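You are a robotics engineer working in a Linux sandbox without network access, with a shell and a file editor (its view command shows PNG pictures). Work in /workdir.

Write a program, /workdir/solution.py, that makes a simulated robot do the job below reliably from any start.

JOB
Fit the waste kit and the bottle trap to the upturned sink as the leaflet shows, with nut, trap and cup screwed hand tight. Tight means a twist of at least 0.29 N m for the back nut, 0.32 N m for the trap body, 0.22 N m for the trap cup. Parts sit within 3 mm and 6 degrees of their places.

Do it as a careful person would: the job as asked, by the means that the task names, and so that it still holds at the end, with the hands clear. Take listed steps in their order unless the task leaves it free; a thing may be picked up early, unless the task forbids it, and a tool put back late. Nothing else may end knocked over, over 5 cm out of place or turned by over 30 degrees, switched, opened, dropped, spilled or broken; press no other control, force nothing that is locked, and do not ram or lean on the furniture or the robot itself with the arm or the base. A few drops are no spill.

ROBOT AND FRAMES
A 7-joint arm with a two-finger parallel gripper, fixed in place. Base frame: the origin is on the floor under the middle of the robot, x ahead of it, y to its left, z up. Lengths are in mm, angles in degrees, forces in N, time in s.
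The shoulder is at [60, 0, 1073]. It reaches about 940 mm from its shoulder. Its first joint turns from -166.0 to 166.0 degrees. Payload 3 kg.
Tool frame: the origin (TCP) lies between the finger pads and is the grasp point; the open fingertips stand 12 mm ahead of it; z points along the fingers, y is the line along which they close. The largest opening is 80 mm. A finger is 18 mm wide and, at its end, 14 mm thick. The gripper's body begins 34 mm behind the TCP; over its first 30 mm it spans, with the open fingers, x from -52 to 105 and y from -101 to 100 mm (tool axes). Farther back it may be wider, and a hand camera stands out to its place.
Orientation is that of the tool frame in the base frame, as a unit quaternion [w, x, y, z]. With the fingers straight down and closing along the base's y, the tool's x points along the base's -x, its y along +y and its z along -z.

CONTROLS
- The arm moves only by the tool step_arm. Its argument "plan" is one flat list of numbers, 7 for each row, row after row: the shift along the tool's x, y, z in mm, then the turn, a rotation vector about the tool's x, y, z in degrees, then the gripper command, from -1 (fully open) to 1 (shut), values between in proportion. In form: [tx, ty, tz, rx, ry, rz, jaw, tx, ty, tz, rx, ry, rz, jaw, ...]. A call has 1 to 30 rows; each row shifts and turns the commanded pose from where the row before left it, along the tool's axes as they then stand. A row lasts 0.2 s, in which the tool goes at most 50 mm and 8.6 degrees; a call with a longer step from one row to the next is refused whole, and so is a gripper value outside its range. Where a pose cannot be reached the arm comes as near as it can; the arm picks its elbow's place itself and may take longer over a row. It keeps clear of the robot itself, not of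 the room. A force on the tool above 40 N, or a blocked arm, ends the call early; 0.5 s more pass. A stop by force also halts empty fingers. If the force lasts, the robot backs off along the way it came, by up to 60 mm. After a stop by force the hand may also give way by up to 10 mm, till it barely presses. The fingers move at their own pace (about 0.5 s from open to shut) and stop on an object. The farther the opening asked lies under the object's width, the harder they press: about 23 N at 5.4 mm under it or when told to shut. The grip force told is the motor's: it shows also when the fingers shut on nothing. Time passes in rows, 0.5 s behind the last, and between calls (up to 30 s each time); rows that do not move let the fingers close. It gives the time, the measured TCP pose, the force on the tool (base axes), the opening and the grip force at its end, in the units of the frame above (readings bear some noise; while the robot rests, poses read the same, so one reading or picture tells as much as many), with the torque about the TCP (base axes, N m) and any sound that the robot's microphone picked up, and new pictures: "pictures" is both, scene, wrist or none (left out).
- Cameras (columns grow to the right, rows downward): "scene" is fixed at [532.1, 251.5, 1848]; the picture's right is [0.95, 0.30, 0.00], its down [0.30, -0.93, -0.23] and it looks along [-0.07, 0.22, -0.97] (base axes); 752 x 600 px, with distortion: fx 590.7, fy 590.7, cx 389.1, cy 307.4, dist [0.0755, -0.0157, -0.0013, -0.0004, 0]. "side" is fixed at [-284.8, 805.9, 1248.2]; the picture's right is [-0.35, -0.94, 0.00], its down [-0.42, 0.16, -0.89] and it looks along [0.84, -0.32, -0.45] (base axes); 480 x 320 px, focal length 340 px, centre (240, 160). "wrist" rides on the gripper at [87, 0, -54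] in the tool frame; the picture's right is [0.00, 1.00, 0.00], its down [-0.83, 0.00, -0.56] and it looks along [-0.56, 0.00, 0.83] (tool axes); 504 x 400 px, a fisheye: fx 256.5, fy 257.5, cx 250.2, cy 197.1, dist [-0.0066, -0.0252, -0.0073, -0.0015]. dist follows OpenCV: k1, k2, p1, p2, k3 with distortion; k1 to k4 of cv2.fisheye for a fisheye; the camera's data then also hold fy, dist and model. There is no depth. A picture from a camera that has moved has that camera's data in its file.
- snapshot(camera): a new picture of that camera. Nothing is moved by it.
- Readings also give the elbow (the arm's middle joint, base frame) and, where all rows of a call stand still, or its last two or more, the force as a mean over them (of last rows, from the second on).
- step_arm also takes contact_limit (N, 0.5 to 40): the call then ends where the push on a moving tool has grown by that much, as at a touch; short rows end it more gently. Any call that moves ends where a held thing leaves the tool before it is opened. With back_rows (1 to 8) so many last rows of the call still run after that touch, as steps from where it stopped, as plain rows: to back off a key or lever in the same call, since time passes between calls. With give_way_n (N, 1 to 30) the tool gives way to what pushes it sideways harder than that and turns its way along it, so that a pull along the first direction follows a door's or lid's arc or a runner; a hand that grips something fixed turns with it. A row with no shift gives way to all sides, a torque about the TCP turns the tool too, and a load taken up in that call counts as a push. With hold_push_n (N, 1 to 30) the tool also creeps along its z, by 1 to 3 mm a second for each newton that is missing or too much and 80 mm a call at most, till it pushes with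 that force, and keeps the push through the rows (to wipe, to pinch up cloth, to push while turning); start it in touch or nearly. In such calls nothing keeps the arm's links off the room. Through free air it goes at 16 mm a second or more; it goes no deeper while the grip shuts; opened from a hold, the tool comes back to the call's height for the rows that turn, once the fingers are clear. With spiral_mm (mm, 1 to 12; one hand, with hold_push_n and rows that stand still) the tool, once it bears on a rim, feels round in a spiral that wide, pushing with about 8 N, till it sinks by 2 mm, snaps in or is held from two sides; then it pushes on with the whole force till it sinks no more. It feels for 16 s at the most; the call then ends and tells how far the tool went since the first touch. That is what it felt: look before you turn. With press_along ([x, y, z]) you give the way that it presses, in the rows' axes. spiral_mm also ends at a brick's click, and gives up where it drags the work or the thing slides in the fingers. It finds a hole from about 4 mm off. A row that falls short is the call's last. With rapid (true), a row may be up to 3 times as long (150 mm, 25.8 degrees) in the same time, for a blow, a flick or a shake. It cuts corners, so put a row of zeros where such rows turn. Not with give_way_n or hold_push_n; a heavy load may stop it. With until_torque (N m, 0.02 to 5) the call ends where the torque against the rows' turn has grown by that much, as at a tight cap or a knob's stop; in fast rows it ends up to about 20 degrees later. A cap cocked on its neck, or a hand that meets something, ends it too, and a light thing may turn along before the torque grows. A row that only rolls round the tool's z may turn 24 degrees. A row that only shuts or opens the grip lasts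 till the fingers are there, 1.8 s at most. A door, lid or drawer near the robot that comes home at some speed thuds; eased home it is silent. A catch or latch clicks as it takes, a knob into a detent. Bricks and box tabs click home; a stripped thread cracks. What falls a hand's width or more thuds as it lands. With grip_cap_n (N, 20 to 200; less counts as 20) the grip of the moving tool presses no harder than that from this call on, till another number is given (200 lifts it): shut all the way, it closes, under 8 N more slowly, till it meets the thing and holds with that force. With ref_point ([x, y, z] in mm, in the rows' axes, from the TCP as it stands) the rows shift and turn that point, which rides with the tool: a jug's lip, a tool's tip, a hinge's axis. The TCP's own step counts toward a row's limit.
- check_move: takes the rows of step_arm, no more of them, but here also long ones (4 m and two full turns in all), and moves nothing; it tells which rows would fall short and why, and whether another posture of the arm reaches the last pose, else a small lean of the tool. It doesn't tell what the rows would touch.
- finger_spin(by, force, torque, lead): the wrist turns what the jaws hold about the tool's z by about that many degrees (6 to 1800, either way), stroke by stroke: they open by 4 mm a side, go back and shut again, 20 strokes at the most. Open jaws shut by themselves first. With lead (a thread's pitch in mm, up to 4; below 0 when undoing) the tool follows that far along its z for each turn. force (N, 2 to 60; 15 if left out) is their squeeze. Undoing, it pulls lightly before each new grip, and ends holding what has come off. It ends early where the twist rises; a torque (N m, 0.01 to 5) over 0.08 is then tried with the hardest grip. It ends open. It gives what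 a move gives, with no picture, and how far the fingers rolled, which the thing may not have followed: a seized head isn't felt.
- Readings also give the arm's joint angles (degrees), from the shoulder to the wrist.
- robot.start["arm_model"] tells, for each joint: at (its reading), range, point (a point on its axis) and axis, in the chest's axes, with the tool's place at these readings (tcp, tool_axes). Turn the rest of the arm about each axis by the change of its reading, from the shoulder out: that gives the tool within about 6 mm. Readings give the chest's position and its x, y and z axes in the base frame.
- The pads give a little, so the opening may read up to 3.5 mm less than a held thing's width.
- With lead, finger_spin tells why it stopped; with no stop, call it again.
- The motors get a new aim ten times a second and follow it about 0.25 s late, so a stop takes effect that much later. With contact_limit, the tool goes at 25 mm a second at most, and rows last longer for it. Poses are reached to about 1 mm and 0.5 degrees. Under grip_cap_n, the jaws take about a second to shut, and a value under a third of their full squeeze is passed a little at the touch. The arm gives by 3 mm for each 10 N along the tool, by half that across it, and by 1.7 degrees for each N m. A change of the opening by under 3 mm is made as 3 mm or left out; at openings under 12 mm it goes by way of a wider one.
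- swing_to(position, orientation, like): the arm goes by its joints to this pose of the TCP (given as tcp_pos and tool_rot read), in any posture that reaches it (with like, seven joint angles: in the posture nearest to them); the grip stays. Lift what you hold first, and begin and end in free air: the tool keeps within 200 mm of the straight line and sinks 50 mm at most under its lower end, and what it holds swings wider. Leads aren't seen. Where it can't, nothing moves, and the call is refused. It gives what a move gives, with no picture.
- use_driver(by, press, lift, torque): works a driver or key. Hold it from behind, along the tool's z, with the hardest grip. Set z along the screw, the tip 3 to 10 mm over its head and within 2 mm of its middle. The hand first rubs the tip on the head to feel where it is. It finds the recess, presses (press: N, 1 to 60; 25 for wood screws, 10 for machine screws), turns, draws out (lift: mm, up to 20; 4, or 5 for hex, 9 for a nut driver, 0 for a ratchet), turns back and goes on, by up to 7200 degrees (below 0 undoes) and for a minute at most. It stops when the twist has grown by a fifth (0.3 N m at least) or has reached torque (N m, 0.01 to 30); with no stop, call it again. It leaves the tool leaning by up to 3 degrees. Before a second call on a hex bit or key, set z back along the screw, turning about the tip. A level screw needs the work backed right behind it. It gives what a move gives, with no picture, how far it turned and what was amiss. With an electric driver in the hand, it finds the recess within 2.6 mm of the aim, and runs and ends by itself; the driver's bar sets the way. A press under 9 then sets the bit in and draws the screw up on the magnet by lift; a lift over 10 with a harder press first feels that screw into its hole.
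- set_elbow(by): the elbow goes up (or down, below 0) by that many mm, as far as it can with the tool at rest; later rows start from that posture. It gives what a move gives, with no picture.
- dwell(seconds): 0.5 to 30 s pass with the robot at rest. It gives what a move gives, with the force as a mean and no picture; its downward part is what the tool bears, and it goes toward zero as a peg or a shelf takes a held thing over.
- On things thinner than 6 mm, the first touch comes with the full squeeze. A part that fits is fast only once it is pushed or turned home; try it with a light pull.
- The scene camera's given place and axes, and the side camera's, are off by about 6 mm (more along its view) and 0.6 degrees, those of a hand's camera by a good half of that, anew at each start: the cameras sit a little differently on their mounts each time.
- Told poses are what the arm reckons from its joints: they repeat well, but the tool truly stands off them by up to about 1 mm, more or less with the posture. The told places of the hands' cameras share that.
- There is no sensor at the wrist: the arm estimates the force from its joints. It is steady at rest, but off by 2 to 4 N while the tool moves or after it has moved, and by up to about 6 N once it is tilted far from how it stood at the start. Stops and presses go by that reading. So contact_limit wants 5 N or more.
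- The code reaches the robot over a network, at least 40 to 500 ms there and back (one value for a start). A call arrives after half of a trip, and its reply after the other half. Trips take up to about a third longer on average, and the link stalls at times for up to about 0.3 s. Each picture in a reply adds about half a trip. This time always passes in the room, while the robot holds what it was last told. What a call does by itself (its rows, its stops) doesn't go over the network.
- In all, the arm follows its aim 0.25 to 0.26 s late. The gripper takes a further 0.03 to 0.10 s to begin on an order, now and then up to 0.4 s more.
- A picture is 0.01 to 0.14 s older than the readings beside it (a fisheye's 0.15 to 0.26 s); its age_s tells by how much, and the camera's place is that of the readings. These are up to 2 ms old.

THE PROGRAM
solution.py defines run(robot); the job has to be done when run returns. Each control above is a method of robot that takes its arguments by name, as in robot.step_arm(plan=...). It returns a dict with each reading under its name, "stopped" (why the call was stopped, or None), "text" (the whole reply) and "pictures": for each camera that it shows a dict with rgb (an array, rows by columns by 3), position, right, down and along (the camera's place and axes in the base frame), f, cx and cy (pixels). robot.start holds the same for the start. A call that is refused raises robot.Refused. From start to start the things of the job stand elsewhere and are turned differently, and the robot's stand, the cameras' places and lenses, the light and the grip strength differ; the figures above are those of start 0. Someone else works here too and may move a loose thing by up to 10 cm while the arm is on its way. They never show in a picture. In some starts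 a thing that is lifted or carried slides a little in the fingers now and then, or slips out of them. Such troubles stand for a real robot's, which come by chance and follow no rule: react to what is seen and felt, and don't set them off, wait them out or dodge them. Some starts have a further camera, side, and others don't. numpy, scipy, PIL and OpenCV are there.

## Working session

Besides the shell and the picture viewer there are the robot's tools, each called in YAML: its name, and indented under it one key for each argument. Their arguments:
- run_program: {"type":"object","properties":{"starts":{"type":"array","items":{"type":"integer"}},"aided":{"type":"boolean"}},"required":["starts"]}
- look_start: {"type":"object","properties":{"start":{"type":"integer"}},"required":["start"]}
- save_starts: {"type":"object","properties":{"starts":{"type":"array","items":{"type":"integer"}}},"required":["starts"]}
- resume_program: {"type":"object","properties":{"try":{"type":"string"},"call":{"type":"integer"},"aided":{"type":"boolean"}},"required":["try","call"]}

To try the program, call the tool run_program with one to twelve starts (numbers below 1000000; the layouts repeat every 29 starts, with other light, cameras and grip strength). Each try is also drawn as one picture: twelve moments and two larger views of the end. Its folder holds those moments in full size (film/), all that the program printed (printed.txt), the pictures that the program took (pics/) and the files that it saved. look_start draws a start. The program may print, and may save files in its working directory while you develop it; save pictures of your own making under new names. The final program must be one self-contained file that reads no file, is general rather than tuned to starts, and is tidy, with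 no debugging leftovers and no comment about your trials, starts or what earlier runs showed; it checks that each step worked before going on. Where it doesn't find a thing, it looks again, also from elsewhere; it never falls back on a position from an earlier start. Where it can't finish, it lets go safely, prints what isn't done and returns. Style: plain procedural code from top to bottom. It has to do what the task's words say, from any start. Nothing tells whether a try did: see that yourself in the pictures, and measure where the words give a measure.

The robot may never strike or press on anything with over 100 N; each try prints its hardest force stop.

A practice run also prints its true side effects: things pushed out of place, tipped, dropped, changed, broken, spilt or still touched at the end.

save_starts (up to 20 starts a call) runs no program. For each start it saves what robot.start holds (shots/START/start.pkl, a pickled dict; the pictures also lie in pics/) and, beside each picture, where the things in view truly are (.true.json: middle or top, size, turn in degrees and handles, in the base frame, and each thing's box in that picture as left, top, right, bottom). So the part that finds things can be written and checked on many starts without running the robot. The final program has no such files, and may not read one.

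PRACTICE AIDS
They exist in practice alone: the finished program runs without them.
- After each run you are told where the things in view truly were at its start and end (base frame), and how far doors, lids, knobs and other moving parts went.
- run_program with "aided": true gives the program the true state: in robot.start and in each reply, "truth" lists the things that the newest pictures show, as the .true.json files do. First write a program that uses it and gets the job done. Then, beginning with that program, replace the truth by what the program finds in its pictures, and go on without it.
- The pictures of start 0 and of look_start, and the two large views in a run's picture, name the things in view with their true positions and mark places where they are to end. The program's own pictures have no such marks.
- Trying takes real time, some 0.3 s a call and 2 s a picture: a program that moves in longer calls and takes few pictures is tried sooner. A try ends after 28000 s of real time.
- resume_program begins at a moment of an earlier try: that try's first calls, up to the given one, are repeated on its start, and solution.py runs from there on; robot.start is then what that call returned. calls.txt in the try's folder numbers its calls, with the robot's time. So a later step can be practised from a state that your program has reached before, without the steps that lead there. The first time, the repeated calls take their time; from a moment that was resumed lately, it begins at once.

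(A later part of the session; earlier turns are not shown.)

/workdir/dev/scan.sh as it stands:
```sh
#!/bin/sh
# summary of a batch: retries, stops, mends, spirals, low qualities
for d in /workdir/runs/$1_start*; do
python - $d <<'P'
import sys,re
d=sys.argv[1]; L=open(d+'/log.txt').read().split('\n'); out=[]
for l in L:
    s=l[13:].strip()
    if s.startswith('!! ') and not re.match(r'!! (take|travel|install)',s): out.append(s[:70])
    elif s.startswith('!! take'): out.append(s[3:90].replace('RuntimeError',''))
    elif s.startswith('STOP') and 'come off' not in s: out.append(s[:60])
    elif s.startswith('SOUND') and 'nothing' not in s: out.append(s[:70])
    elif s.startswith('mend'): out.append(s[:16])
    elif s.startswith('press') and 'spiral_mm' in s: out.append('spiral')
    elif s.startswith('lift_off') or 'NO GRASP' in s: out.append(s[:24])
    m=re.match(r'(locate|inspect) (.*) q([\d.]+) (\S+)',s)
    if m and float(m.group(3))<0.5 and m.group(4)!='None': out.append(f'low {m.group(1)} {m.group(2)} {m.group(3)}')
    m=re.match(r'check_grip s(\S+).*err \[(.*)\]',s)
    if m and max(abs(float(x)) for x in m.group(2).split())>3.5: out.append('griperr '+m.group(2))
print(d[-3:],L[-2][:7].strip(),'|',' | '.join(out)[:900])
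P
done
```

run_program:
  starts: [238,239,240,241,242,243,244,245,246,247,248,249]
  aided: true

```text
start 238: the program ran to its end; ended at 1011 s after 346 calls; force stops 0; side effects: none; picture: runs/052_start238/film.png
truly, at the start (base frame, mm): rubber seal middle [219.0, 587.0, 762.0], turned -45.0 degrees; overflow collar middle [222.0, 817.0, 762.0], turned -158.0 degrees; slip washer middle [290.0, 658.0, 762.0], turned -45.0 degrees; dip tube middle [692.0, 160.0, 789.0], turned -57.0 degrees; cup seal middle [580.0, 226.0, 762.0], turned -45.0 degrees; back nut middle [147.0, 710.0, 759.0], turned 45.0 degrees; trap body middle [748.0, 268.0, 780.0], turned -164.0 degrees; trap cup middle [605.0, 127.0, 777.0], turned 52.0 degrees; upturned sink middle [462.0, 471.0, 835.0], turned -45.0 degrees; sink kit board middle [438.0, 453.0, 750.0], turned -45.0 degrees
truly, at the end (base frame, mm): rubber seal middle [460.0, 473.0, 861.0], turned 168.0 degrees; overflow collar middle [473.0, 460.0, 873.0], turned -46.0 degrees; slip washer middle [460.0, 473.0, 885.0], turned 164.0 degrees; dip tube middle [460.0, 473.0, 974.0], turned 61.0 degrees; cup seal middle [460.0, 473.0, 980.0], turned 10.0 degrees; back nut middle [460.0, 473.0, 894.0], turned -53.0 degrees; trap body middle [471.0, 462.0, 946.0], turned -45.0 degrees; trap cup middle [460.0, 473.0, 1007.0], turned 112.0 degrees

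start 239: the program ran to its end; ended at 1109 s after 370 calls; force stops 0; side effects: none; picture: runs/052_start239/film.png
truly, at the start (base frame, mm): rubber seal middle [219.0, 587.0, 762.0], turned -45.0 degrees; overflow collar middle [183.0, 768.0, 762.0], turned 175.0 degrees; slip washer middle [290.0, 658.0, 762.0], turned -45.0 degrees; dip tube middle [563.0, 128.0, 789.0], turned 152.0 degrees; cup seal middle [580.0, 227.0, 762.0], turned -45.0 degrees; back nut middle [108.0, 617.0, 759.0], turned 70.0 degrees; trap body middle [785.0, 363.0, 773.0], turned -34.0 degrees; trap cup middle [764.0, 166.0, 777.0], turned -130.0 degrees; upturned sink middle [462.0, 472.0, 835.0], turned -45.0 degrees
truly, at the end (base frame, mm): rubber seal middle [460.0, 473.0, 861.0], turned -165.0 degrees; overflow collar middle [473.0, 460.0, 873.0], turned -45.0 degrees; slip washer middle [459.0, 473.0, 885.0], turned -166.0 degrees; dip tube middle [459.0, 473.0, 974.0], turned -91.0 degrees; cup seal middle [460.0, 473.0, 980.0], turned 13.0 degrees; back nut middle [460.0, 473.0, 894.0], turned 32.0 degrees; trap body middle [471.0, 462.0, 946.0], turned -45.0 degrees; trap cup middle [460.0, 473.0, 1007.0], turned -11.0 degrees

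start 240: the program ran to its end; ended at 1378 s after 418 calls; force stops 1, the hardest at 58 N; side effects: none; picture: runs/052_start240/film.png
truly, at the start (base frame, mm): rubber seal middle [290.0, 516.0, 762.0], turned -45.0 degrees; overflow collar middle [210.0, 567.0, 762.0], turned 50.0 degrees; slip washer middle [360.0, 587.0, 762.0], turned -45.0 degrees; dip tube middle [835.0, 355.0, 756.0], turned 133.0 degrees; cup seal middle [650.0, 156.0, 762.0], turned -45.0 degrees; back nut middle [257.0, 426.0, 759.0], turned 119.0 degrees; trap body middle [816.0, 223.0, 780.0], turned 103.0 degrees; trap cup middle [742.0, 36.0, 777.0], turned 114.0 degrees; upturned sink middle [533.0, 401.0, 835.0], turned -45.0 degrees; sink kit board middle [509.0, 382.0, 750.0], turned -45.0 degrees
truly, at the end (base frame, mm): rubber seal middle [530.0, 403.0, 861.0], turned 18.0 degrees; overflow collar middle [543.0, 390.0, 873.0], turned -45.0 degrees; slip washer middle [529.0, 403.0, 885.0], turned 13.0 degrees; dip tube middle [529.0, 404.0, 975.0], turned -71.0 degrees; cup seal middle [530.0, 404.0, 980.0], turned -176.0 degrees; back nut middle [529.0, 403.0, 894.0], turned -156.0 degrees; trap body middle [541.0, 393.0, 947.0], turned -42.0 degrees; trap cup middle [529.0, 403.0, 1007.0], turned -124.0 degrees
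cup seal: the fingers have not met the cup seal

start 241: the program ran to its end; ended at 967 s after 304 calls; force stops 0; side effects: none; picture: runs/052_start241/film.png
truly, at the start (base frame, mm): rubber seal middle [254.0, 693.0, 762.0], turned -45.0 degrees; overflow collar middle [165.0, 651.0, 762.0], turned -17.0 degrees; slip washer middle [325.0, 764.0, 762.0], turned -45.0 degrees; dip tube middle [701.0, 347.0, 789.0], turned 4.0 degrees; cup seal middle [615.0, 333.0, 762.0], turned -45.0 degrees; back nut middle [128.0, 779.0, 759.0], turned 157.0 degrees; trap body middle [664.0, 247.0, 780.0], turned 25.0 degrees; trap cup middle [746.0, 187.0, 773.0], turned -126.0 degrees
truly, at the end (base frame, mm): rubber seal middle [495.0, 579.0, 861.0], turned 14.0 degrees; overflow collar middle [508.0, 567.0, 873.0], turned -45.0 degrees; slip washer middle [495.0, 580.0, 885.0], turned 14.0 degrees; dip tube middle [496.0, 580.0, 974.0], turned -29.0 degrees; cup seal middle [495.0, 580.0, 980.0], turned 12.0 degrees; back nut middle [495.0, 580.0, 894.0], turned -151.0 degrees; trap body middle [506.0, 568.0, 946.0], turned -45.0 degrees; trap cup middle [495.0, 580.0, 1007.0], turned -66.0 degrees

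start 242: the program ran to its end; ended at 1063 s after 363 calls; force stops 0; side effects: none; picture: runs/052_start242/film.png
truly, at the start (base frame, mm): rubber seal middle [184.0, 622.0, 762.0], turned -45.0 degrees; overflow collar middle [89.0, 597.0, 762.0], turned -40.0 degrees; slip washer middle [255.0, 693.0, 762.0], turned -45.0 degrees; dip tube middle [598.0, 351.0, 789.0], turned -31.0 degrees; cup seal middle [544.0, 262.0, 762.0], turned -45.0 degrees; back nut middle [261.0, 851.0, 759.0], turned 72.0 degrees; trap body middle [744.0, 388.0, 771.0], turned -141.0 degrees; trap cup middle [568.0, 104.0, 777.0], turned -59.0 degrees
truly, at the end (base frame, mm): rubber seal middle [425.0, 510.0, 861.0], turned 13.0 degrees; overflow collar middle [437.0, 497.0, 873.0], turned -45.0 degrees; slip washer middle [423.0, 510.0, 885.0], turned -166.0 degrees; dip tube middle [425.0, 510.0, 974.0], turned -63.0 degrees; cup seal middle [424.0, 510.0, 980.0], turned 13.0 degrees; back nut middle [424.0, 510.0, 894.0], turned 124.0 degrees; trap body middle [435.0, 499.0, 946.0], turned -45.0 degrees; trap cup middle [424.0, 510.0, 1007.0], turned 0.0 degrees

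start 243: the program ran to its end; ended at 1221 s after 347 calls; force stops 0; side effects: none; picture: runs/052_start243/film.png
truly, at the start (base frame, mm): rubber seal middle [148.0, 658.0, 762.0], turned -45.0 degrees; overflow collar middle [62.0, 829.0, 762.0], turned -35.0 degrees; slip washer middle [219.0, 728.0, 762.0], turned -45.0 degrees; dip tube middle [676.0, 211.0, 789.0], turned 134.0 degrees; cup seal middle [509.0, 297.0, 762.0], turned -45.0 degrees; back nut middle [3.0, 711.0, 759.0], turned -23.0 degrees; trap body middle [695.0, 444.0, 775.0], turned 116.0 degrees; trap cup middle [590.0, 354.0, 777.0], turned -160.0 degrees
truly, at the end (base frame, mm): rubber seal middle [390.0, 546.0, 861.0], turned -167.0 degrees; overflow collar middle [403.0, 532.0, 873.0], turned -44.0 degrees; slip washer middle [389.0, 546.0, 885.0], turned -163.0 degrees; dip tube middle [390.0, 545.0, 974.0], turned -167.0 degrees; cup seal middle [389.0, 546.0, 980.0], turned 16.0 degrees; back nut middle [389.0, 545.0, 894.0], turned -124.0 degrees; trap body middle [401.0, 534.0, 946.0], turned -46.0 degrees; trap cup middle [389.0, 545.0, 1007.0], turned 171.0 degrees

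start 244: the program ran to its end; ended at 1190 s after 357 calls; force stops 0; side effects: none; picture: runs/052_start244/film.png
truly, at the start (base frame, mm): rubber seal middle [148.0, 516.0, 762.0], turned -45.0 degrees; overflow collar middle [199.0, 721.0, 762.0], turned -158.0 degrees; slip washer middle [219.0, 587.0, 762.0], turned -45.0 degrees; dip tube middle [748.0, 143.0, 789.0], turned -17.0 degrees; cup seal middle [509.0, 156.0, 762.0], turned -45.0 degrees; back nut middle [314.0, 670.0, 757.0], turned 164.0 degrees; trap body middle [719.0, 280.0, 775.0], turned 116.0 degrees; trap cup middle [641.0, 98.0, 777.0], turned 150.0 degrees; upturned sink middle [391.0, 401.0, 835.0], turned -45.0 degrees; sink kit board middle [368.0, 382.0, 750.0], turned -45.0 degrees
truly, at the end (base frame, mm): rubber seal middle [389.0, 402.0, 861.0], turned -166.0 degrees; overflow collar middle [402.0, 389.0, 873.0], turned -45.0 degrees; slip washer middle [390.0, 402.0, 885.0], turned -166.0 degrees; dip tube middle [389.0, 402.0, 974.0], turned 106.0 degrees; cup seal middle [388.0, 402.0, 980.0], turned 45.0 degrees; back nut middle [389.0, 402.0, 894.0], turned -140.0 degrees; trap body middle [400.0, 391.0, 946.0], turned -45.0 degrees; trap cup middle [389.0, 402.0, 1007.0], turned -85.0 degrees

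start 245: the program ran to its end; ended at 1275 s after 396 calls; force stops 0; side effects: none; picture: runs/052_start245/film.png
truly, at the start (base frame, mm): rubber seal middle [255.0, 622.0, 762.0], turned -45.0 degrees; overflow collar middle [231.0, 747.0, 762.0], turned 162.0 degrees; slip washer middle [325.0, 693.0, 762.0], turned -45.0 degrees; dip tube middle [856.0, 275.0, 789.0], turned 170.0 degrees; cup seal middle [615.0, 262.0, 762.0], turned -45.0 degrees; back nut middle [163.0, 600.0, 759.0], turned -127.0 degrees; trap body middle [742.0, 408.0, 779.0], turned 65.0 degrees; trap cup middle [767.0, 169.0, 777.0], turned 57.0 degrees
truly, at the end (base frame, mm): rubber seal middle [495.0, 509.0, 861.0], turned 12.0 degrees; overflow collar middle [508.0, 495.0, 873.0], turned -45.0 degrees; slip washer middle [494.0, 509.0, 885.0], turned -162.0 degrees; dip tube middle [495.0, 508.0, 974.0], turned 114.0 degrees; cup seal middle [496.0, 509.0, 980.0], turned 15.0 degrees; back nut middle [495.0, 509.0, 894.0], turned -75.0 degrees; trap body middle [506.0, 497.0, 946.0], turned -46.0 degrees; trap cup middle [495.0, 509.0, 1007.0], turned 179.0 degrees
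trap body: stopped in row 5: the held thing left the tool; the commanded pose is now the measured one

start 246: the program ran to its end; ended at 1384 s after 461 calls; force stops 0; side effects: none; picture: runs/052_start246/film.png
truly, at the start (base frame, mm): rubber seal middle [219.0, 587.0, 762.0], turned -45.0 degrees; overflow collar middle [195.0, 738.0, 762.0], turned 126.0 degrees; slip washer middle [290.0, 658.0, 762.0], turned -45.0 degrees; dip tube middle [822.0, 260.0, 789.0], turned -112.0 degrees; cup seal middle [580.0, 226.0, 762.0], turned -45.0 degrees; back nut middle [69.0, 714.0, 757.0], turned 37.0 degrees; trap body middle [776.0, 160.0, 775.0], turned 159.0 degrees; trap cup middle [609.0, 88.0, 777.0], turned -61.0 degrees
truly, at the end (base frame, mm): rubber seal middle [461.0, 474.0, 861.0], turned 11.0 degrees; overflow collar middle [472.0, 463.0, 873.0], turned -45.0 degrees; slip washer middle [461.0, 473.0, 885.0], turned -162.0 degrees; dip tube middle [461.0, 474.0, 974.0], turned 4.0 degrees; cup seal middle [460.0, 474.0, 980.0], turned 14.0 degrees; back nut middle [460.0, 474.0, 894.0], turned -14.0 degrees; trap body middle [471.0, 463.0, 946.0], turned -45.0 degrees; trap cup middle [460.0, 474.0, 1007.0], turned 61.0 degrees
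trap body: something is in the way to the trap body
trap body: the arm fell short

start 247: the program ran to its end; ended at 1034 s after 346 calls; force stops 0; side effects: none; picture: runs/052_start247/film.png
truly, at the start (base frame, mm): rubber seal middle [290.0, 516.0, 762.0], turned -45.0 degrees; overflow collar middle [286.0, 699.0, 762.0], turned 51.0 degrees; slip washer middle [361.0, 587.0, 762.0], turned -45.0 degrees; dip tube middle [855.0, 148.0, 789.0], turned 120.0 degrees; cup seal middle [651.0, 156.0, 762.0], turned -45.0 degrees; back nut middle [127.0, 608.0, 759.0], turned 36.0 degrees; trap body middle [760.0, 233.0, 780.0], turned 30.0 degrees; trap cup middle [748.0, 58.0, 777.0], turned -29.0 degrees; upturned sink middle [533.0, 401.0, 835.0], turned -45.0 degrees; sink kit board middle [509.0, 382.0, 750.0], turned -45.0 degrees
truly, at the end (base frame, mm): rubber seal middle [530.0, 402.0, 861.0], turned 15.0 degrees; overflow collar middle [543.0, 389.0, 873.0], turned -45.0 degrees; slip washer middle [530.0, 403.0, 885.0], turned 14.0 degrees; dip tube middle [530.0, 402.0, 974.0], turned 87.0 degrees; cup seal middle [530.0, 402.0, 980.0], turned -20.0 degrees; back nut middle [530.0, 402.0, 894.0], turned -1.0 degrees; trap body middle [541.0, 391.0, 946.0], turned -45.0 degrees; trap cup middle [530.0, 402.0, 1007.0], turned 90.0 degrees

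start 248: the program ran to its end; ended at 1028 s after 323 calls; force stops 0; side effects: none; picture: runs/052_start248/film.png
truly, at the start (base frame, mm): rubber seal middle [184.0, 622.0, 762.0], turned -45.0 degrees; overflow collar middle [31.0, 641.0, 762.0], turned -71.0 degrees; slip washer middle [254.0, 693.0, 762.0], turned -45.0 degrees; dip tube middle [378.0, 305.0, 789.0], turned 53.0 degrees; cup seal middle [544.0, 262.0, 762.0], turned -45.0 degrees; back nut middle [249.0, 422.0, 759.0], turned -117.0 degrees; trap body middle [784.0, 201.0, 772.0], turned -18.0 degrees; trap cup middle [632.0, 317.0, 777.0], turned 77.0 degrees; upturned sink middle [426.0, 507.0, 835.0], turned -45.0 degrees; sink kit board middle [403.0, 488.0, 750.0], turned -45.0 degrees
truly, at the end (base frame, mm): rubber seal middle [423.0, 511.0, 861.0], turned 27.0 degrees; overflow collar middle [436.0, 497.0, 873.0], turned -45.0 degrees; slip washer middle [424.0, 509.0, 885.0], turned -165.0 degrees; dip tube middle [424.0, 510.0, 974.0], turned 112.0 degrees; cup seal middle [423.0, 510.0, 980.0], turned 5.0 degrees; back nut middle [423.0, 510.0, 894.0], turned -50.0 degrees; trap body middle [434.0, 499.0, 946.0], turned -45.0 degrees; trap cup middle [423.0, 510.0, 1007.0], turned 48.0 degrees

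start 249: the program ran to its end; ended at 2307 s after 738 calls; force stops 0; side effects: none; picture: runs/052_start249/film.png
truly, at the start (base frame, mm): rubber seal middle [255.0, 552.0, 762.0], turned -45.0 degrees; overflow collar middle [192.0, 765.0, 761.0], turned 111.0 degrees; slip washer middle [325.0, 622.0, 762.0], turned -45.0 degrees; dip tube middle [660.0, 129.0, 789.0], turned 99.0 degrees; cup seal middle [615.0, 191.0, 762.0], turned -45.0 degrees; back nut middle [229.0, 461.0, 759.0], turned 151.0 degrees; trap body middle [711.0, 37.0, 776.0], turned -24.0 degrees; trap cup middle [436.0, 255.0, 777.0], turned -170.0 degrees
truly, at the end (base frame, mm): rubber seal middle [495.0, 439.0, 861.0], turned -163.0 degrees; overflow collar middle [508.0, 425.0, 873.0], turned -45.0 degrees; slip washer middle [495.0, 439.0, 885.0], turned -164.0 degrees; dip tube middle [496.0, 439.0, 975.0], turned -141.0 degrees; cup seal middle [496.0, 439.0, 980.0], turned 26.0 degrees; back nut middle [496.0, 439.0, 894.0], turned -96.0 degrees; trap body middle [508.0, 428.0, 947.0], turned -42.0 degrees; trap cup middle [496.0, 439.0, 1007.0], turned -140.0 degrees
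overflow collar: the overflow collar cannot be grasped where it lies
overflow collar: the overflow collar cannot be grasped where it lies
overflow collar: the overflow collar cannot be grasped where it lies
overflow collar: the overflow collar cannot be grasped where it lies
overflow collar: the overflow collar cannot be grasped where it lies
overflow collar: the overflow collar cannot be grasped where it lies
overflow collar: the overflow collar cannot be grasped where it lies
overflow collar: the overflow collar cannot be grasped where it lies
overflow collar: the overflow collar cannot be grasped where it lies
overflow collar: the overflow collar cannot be grasped where it lies
```

```bash
cd /workdir; dev/scan.sh 052; grep -h "short \[\|unwind" runs/052*/log.txt | grep -v "1042\. " | cut -c1-200
```

```text
238 1011 | 
239 1109 | mend rubber seal | mend slip washer
240 1378 | mend rubber seal | mend trap body v | STOP stopped in row 1: the force on the tool passed its limi | take cup seal:  the fingers have not met the cup seal q 0.7 w 0.0 v88
241 967 | 
242 1063 | mend rubber seal | griperr  2.1  0.5 -6.3 | griperr  0.4  4.2 -0.6
243 1221 | mend trap body v
244 1190 | 
245 1275 | griperr -3.6  2.  -2.1 | STOP stopped in row 5: the held thing left the tool; the com | mend trap body v
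246 1384 | mend rubber seal | take trap body:  something is in the way to the trap body q 0.58 w 64.4 v53 | take trap body:  the arm fell short q 0.73 w 51.8 v65 | mend trap body v
247 1034 | mend trap body v
248 1028 | 
249 2307 | plan overflow collar NO  | plan overflow collar NO  | plan overflow collar NO  | plan overflow collar NO  | plan overflow collar NO  | plan overflow collar NO  | plan overflow collar NO  | plan overflow collar NO  | plan overflow collar NO  | plan overflow collar NO  | plan overflow collar NO  | plan overflow collar NO  | plan overflow collar NO  | plan overflow collar NO  | plan overflow collar NO  | plan overflow collar NO  | plan overflow collar NO  | plan overflow collar NO  | plan overflow collar NO  | plan overflow collar NO 
   657 c224      short [ 33.  56. -19.  80. -27.  36. -14.] [802.  199.4 813.5] h-123.2 l146.1 -> [803.4 201.5 819.8] h-123.0 l146.8
```

```bash
cd /workdir && ls && wc -l src/* && ls runs | tail -20
```

```text
dev
mk.sh
pics
runs
shots
solution.py
src
start0
sub.py
tmp
tools_m.py
  138 src/p1.py
  233 src/p2.py
  281 src/p3.py
  230 src/p4.py
  122 src/p5.py
  494 src/p6.py
 1498 total
050_start231
050_start232
050_start233
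050_start234
050_start235
050_start236
050_start237
051_start230
052_start238
052_start239
052_start240
052_start241
052_start242
052_start243
052_start244
052_start245
052_start246
052_start247
052_start248
052_start249
```

```bash
cd /workdir && cat src/p5*
```

```text
# ---------------------------------------------------------------- choosing a grasp

WIDTH = dict(zip(PARTS, (6.6, 60.4, 6.4, 61, 52.6, 32.2, 3.8, 61.3)))  # the opening with the part in the grip
# A grip: the end of the part that faces the hand, the TCP's offset from the axis, and how far down the fingers go.
GRIPS = {name: [(EYE, radius, -5), (EYE, -radius, -5)] for name, radius in zip(RINGS, (27.3, 27.3, 29))}
GRIPS.update({COLLAR: [(EYE, 0, -6)], NUT: [(EYE, 0, -5)], TUBE: [(EYE, 0, 24)],
              BODY: [(EYE, 0, 33.5), (DOWN, 0, 25)], CUP: [(EYE, 0, -4), (DOWN, 0, 2)]})


def gape(name):
    """The opening with which the fingers pass a part."""
    return WIDTH[name] + (16 if name in RINGS else 12)


def grasps(name):
    """The tool poses, in the part's frame, in which the hand touches it with its pads alone, and a cost for each."""
    G, cost = [], []
    for end, side, floor in GRIPS[name]:
        for tilt in np.arange(-30, 31, 7.5) if side else np.arange(-90, 91, 7.5):
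            c, s = np.cos(np.radians(tilt)), np.sin(np.radians(tilt))
            height = floor + 12 * c + 9 * abs(s)
            g = shift(height * s / c if side else 6 * s * abs(s), side, height) @ turn('y', tilt) @ DOWN
            G += [end @ Z @ g for Z in circuit(15)]
            cost += [abs(tilt) / 45] * 24
    G, cost = np.concatenate([G, G @ shift(z=-3)]), np.concatenate([cost, np.add(cost, 2.5)])  # also with the very tips
    if name not in RINGS:
        barrel, *branches = pieces(name, EYE)
        checks = (gape(name), [barrel], 0.5), (WIDTH[name], branches, 2.5), (gape(name), branches, 2.5)
        for opening, things, least in checks:
            balls = hand_balls(opening)
            cost[(gaps(apply(G, balls[:, :3]), things) - balls[:, 3]).min(1) < least] = np.inf
    return G[cost < np.inf], cost[cost < np.inf]


def effort(name, poses, G, least=3):
    """For each pose of the part and each grasp: the cost of taking or leaving it so, infinite without enough room."""
    tools = (shift(z=2) @ poses[:, None] @ G).reshape(-1, 4, 4)
    cost = np.where(tools[:, 2, 2] < 0.1, lean(tools) / 60, np.inf)
    for back, opening in ((0, gape(name)), (0, WIDTH[name]), (20, gape(name)), (50, gape(name))):
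        ok = cost < np.inf
        if ok.any():
            T = tools[ok] @ shift(z=-back)
            Q, margin = postures(T)
            room = clearance(T, Q, opening, solids(name), tips=3)
            strain = lack(margin, 15) / 16 + lack(Q[:, 5], 30) / 40  # a straight wrist may flip over
            cost[ok] += np.where((margin > 2) & (room > least), lack(room, 12) / 4 + strain, np.inf)
    return cost.reshape(len(poses), len(G))


def stack_top(name):
    """How high the tail and the fitted parts stand over the sink's top, before this part goes on."""
    return max([67] + [SEAT[other] + half_height(other) for other in PARTS[:PARTS.index(name)]])


def half_height(name):
    return hull(name)[:, 2].max()


def hover_costs(name, G):
    """The poses of a part just over the stack, and for each with each grasp the cost of holding it there."""
    poses = S['sink'] @ shift(z=stack_top(name) + half_height(name) + 20) @ circuit(360 if name in KEYED else 30)
    Q, margin = postures((poses[:, None] @ G).reshape(-1, 4, 4))
    cost = np.where(margin > 3, lack(margin, 30) / 15 + np.abs(Q[:, 6] + 60) / 150, np.inf)
    return poses, cost.reshape(len(poses), len(G))


def fitting_costs(name, G):
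    """For each grasp: the cost of fitting the part with it, infinite if it does not serve for that."""
    tilt = np.degrees(np.arccos(np.clip(-G[:, 2, 2], -1, 1)))
    askew = np.degrees(np.arcsin(np.minimum(np.abs(G[:, 0, 1]), 1)))  # how far the fingers close along the branch
    ok = tilt < (1 if name in (BODY, TUBE) else 16)
    if name in KEYED:
        ok &= askew < 31 if name == COLLAR else askew > 89
    cost = np.full(len(G), np.inf)
    cost[ok] = hover_costs(name, G[ok])[1].min(0) + tilt[ok] / 8 + (askew[ok] / 30 if name == COLLAR else 0)
    return cost


def free_poses(name):
    """Poses in which a part can be put down on the roomiest spots of the board."""
    things = solids(name)[2:]
    spots = apply(S['board'], np.mgrid[-400:401:20, -120:121:20, :1].reshape(3, -1).T)
    reach = norm((spots - S['points'][0])[:, :2], axis=1)
    merit = np.minimum(gaps(spots, things), 110) - np.abs(reach - np.clip(reach, 470, 730))
    poses = []
    for _ in range(7):
        spot = spots[merit.argmax()]
        merit[norm(spots - spot, axis=1) < 75] = -np.inf
        poses += list(frame(S['board'][:3, :3], spot) @ rests(name, 30))
    P = apply(np.array(poses), hull(name))
    low, outside = P[..., 2] < BOARD + 8, (np.abs(apply(inv(S['board']), P)[..., :2]) > (436, 156)).any(-1)
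    return np.array(poses)[(gaps(P, things).min(1) > 10) & ~(low & outside).any(1)]


def plan(name, aside=False, least=3):
    """Chooses a grasp for a part that is to be fitted, or only to be put aside. Gives None if there is none.

    Else it gives the part's pose, the grasp, and where to put the part down again (None if it can be fitted at once).
    """
    G, cost = grasps(name)
    T = S['at'][name]
    frames = np.array([T] if name in (BODY, CUP) else [T, T @ DOWN])
    taking = effort(name, frames, G, least)
    frames, taking, fitting = frames[taking.argmin(0)], taking.min(0) + cost, fitting_costs(name, G)
    i = (taking + fitting).argmin()
    direct = np.inf if aside else taking[i] + fitting[i]
    if direct < 14:
        return frames[i], G[i], None
    poses, first = free_poses(name), np.argsort(taking)[:80]
    if len(poses):
        level = (np.abs(G[:, 2, 2]) < 0.01) & (G[:, 2, 3] > 0)  # such a grasp at the top can stand the part up later
        price = np.where(level, 25, fitting)
        onward = (effort(name, poses, G[price < np.inf]) + price[price < np.inf]).min(1, initial=60)
        edge = lack((inv(S['board']) @ poses)[:, 1, 3], -60)  # the table ends beside the board's near side
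        onward += edge / 40 + norm(poses[:, :3, 3] - T[:3, 3], axis=1) / 300
        total = taking[first] + effort(name, poses, G[first]) + onward[:, None]
        p, k = np.unravel_index(total.argmin(), total.shape)
        if total[p, k] + 4 < direct:
            return frames[first[k]], G[first[k]], poses[p]
    return (frames[i], G[i], None) if direct < np.inf else None
```

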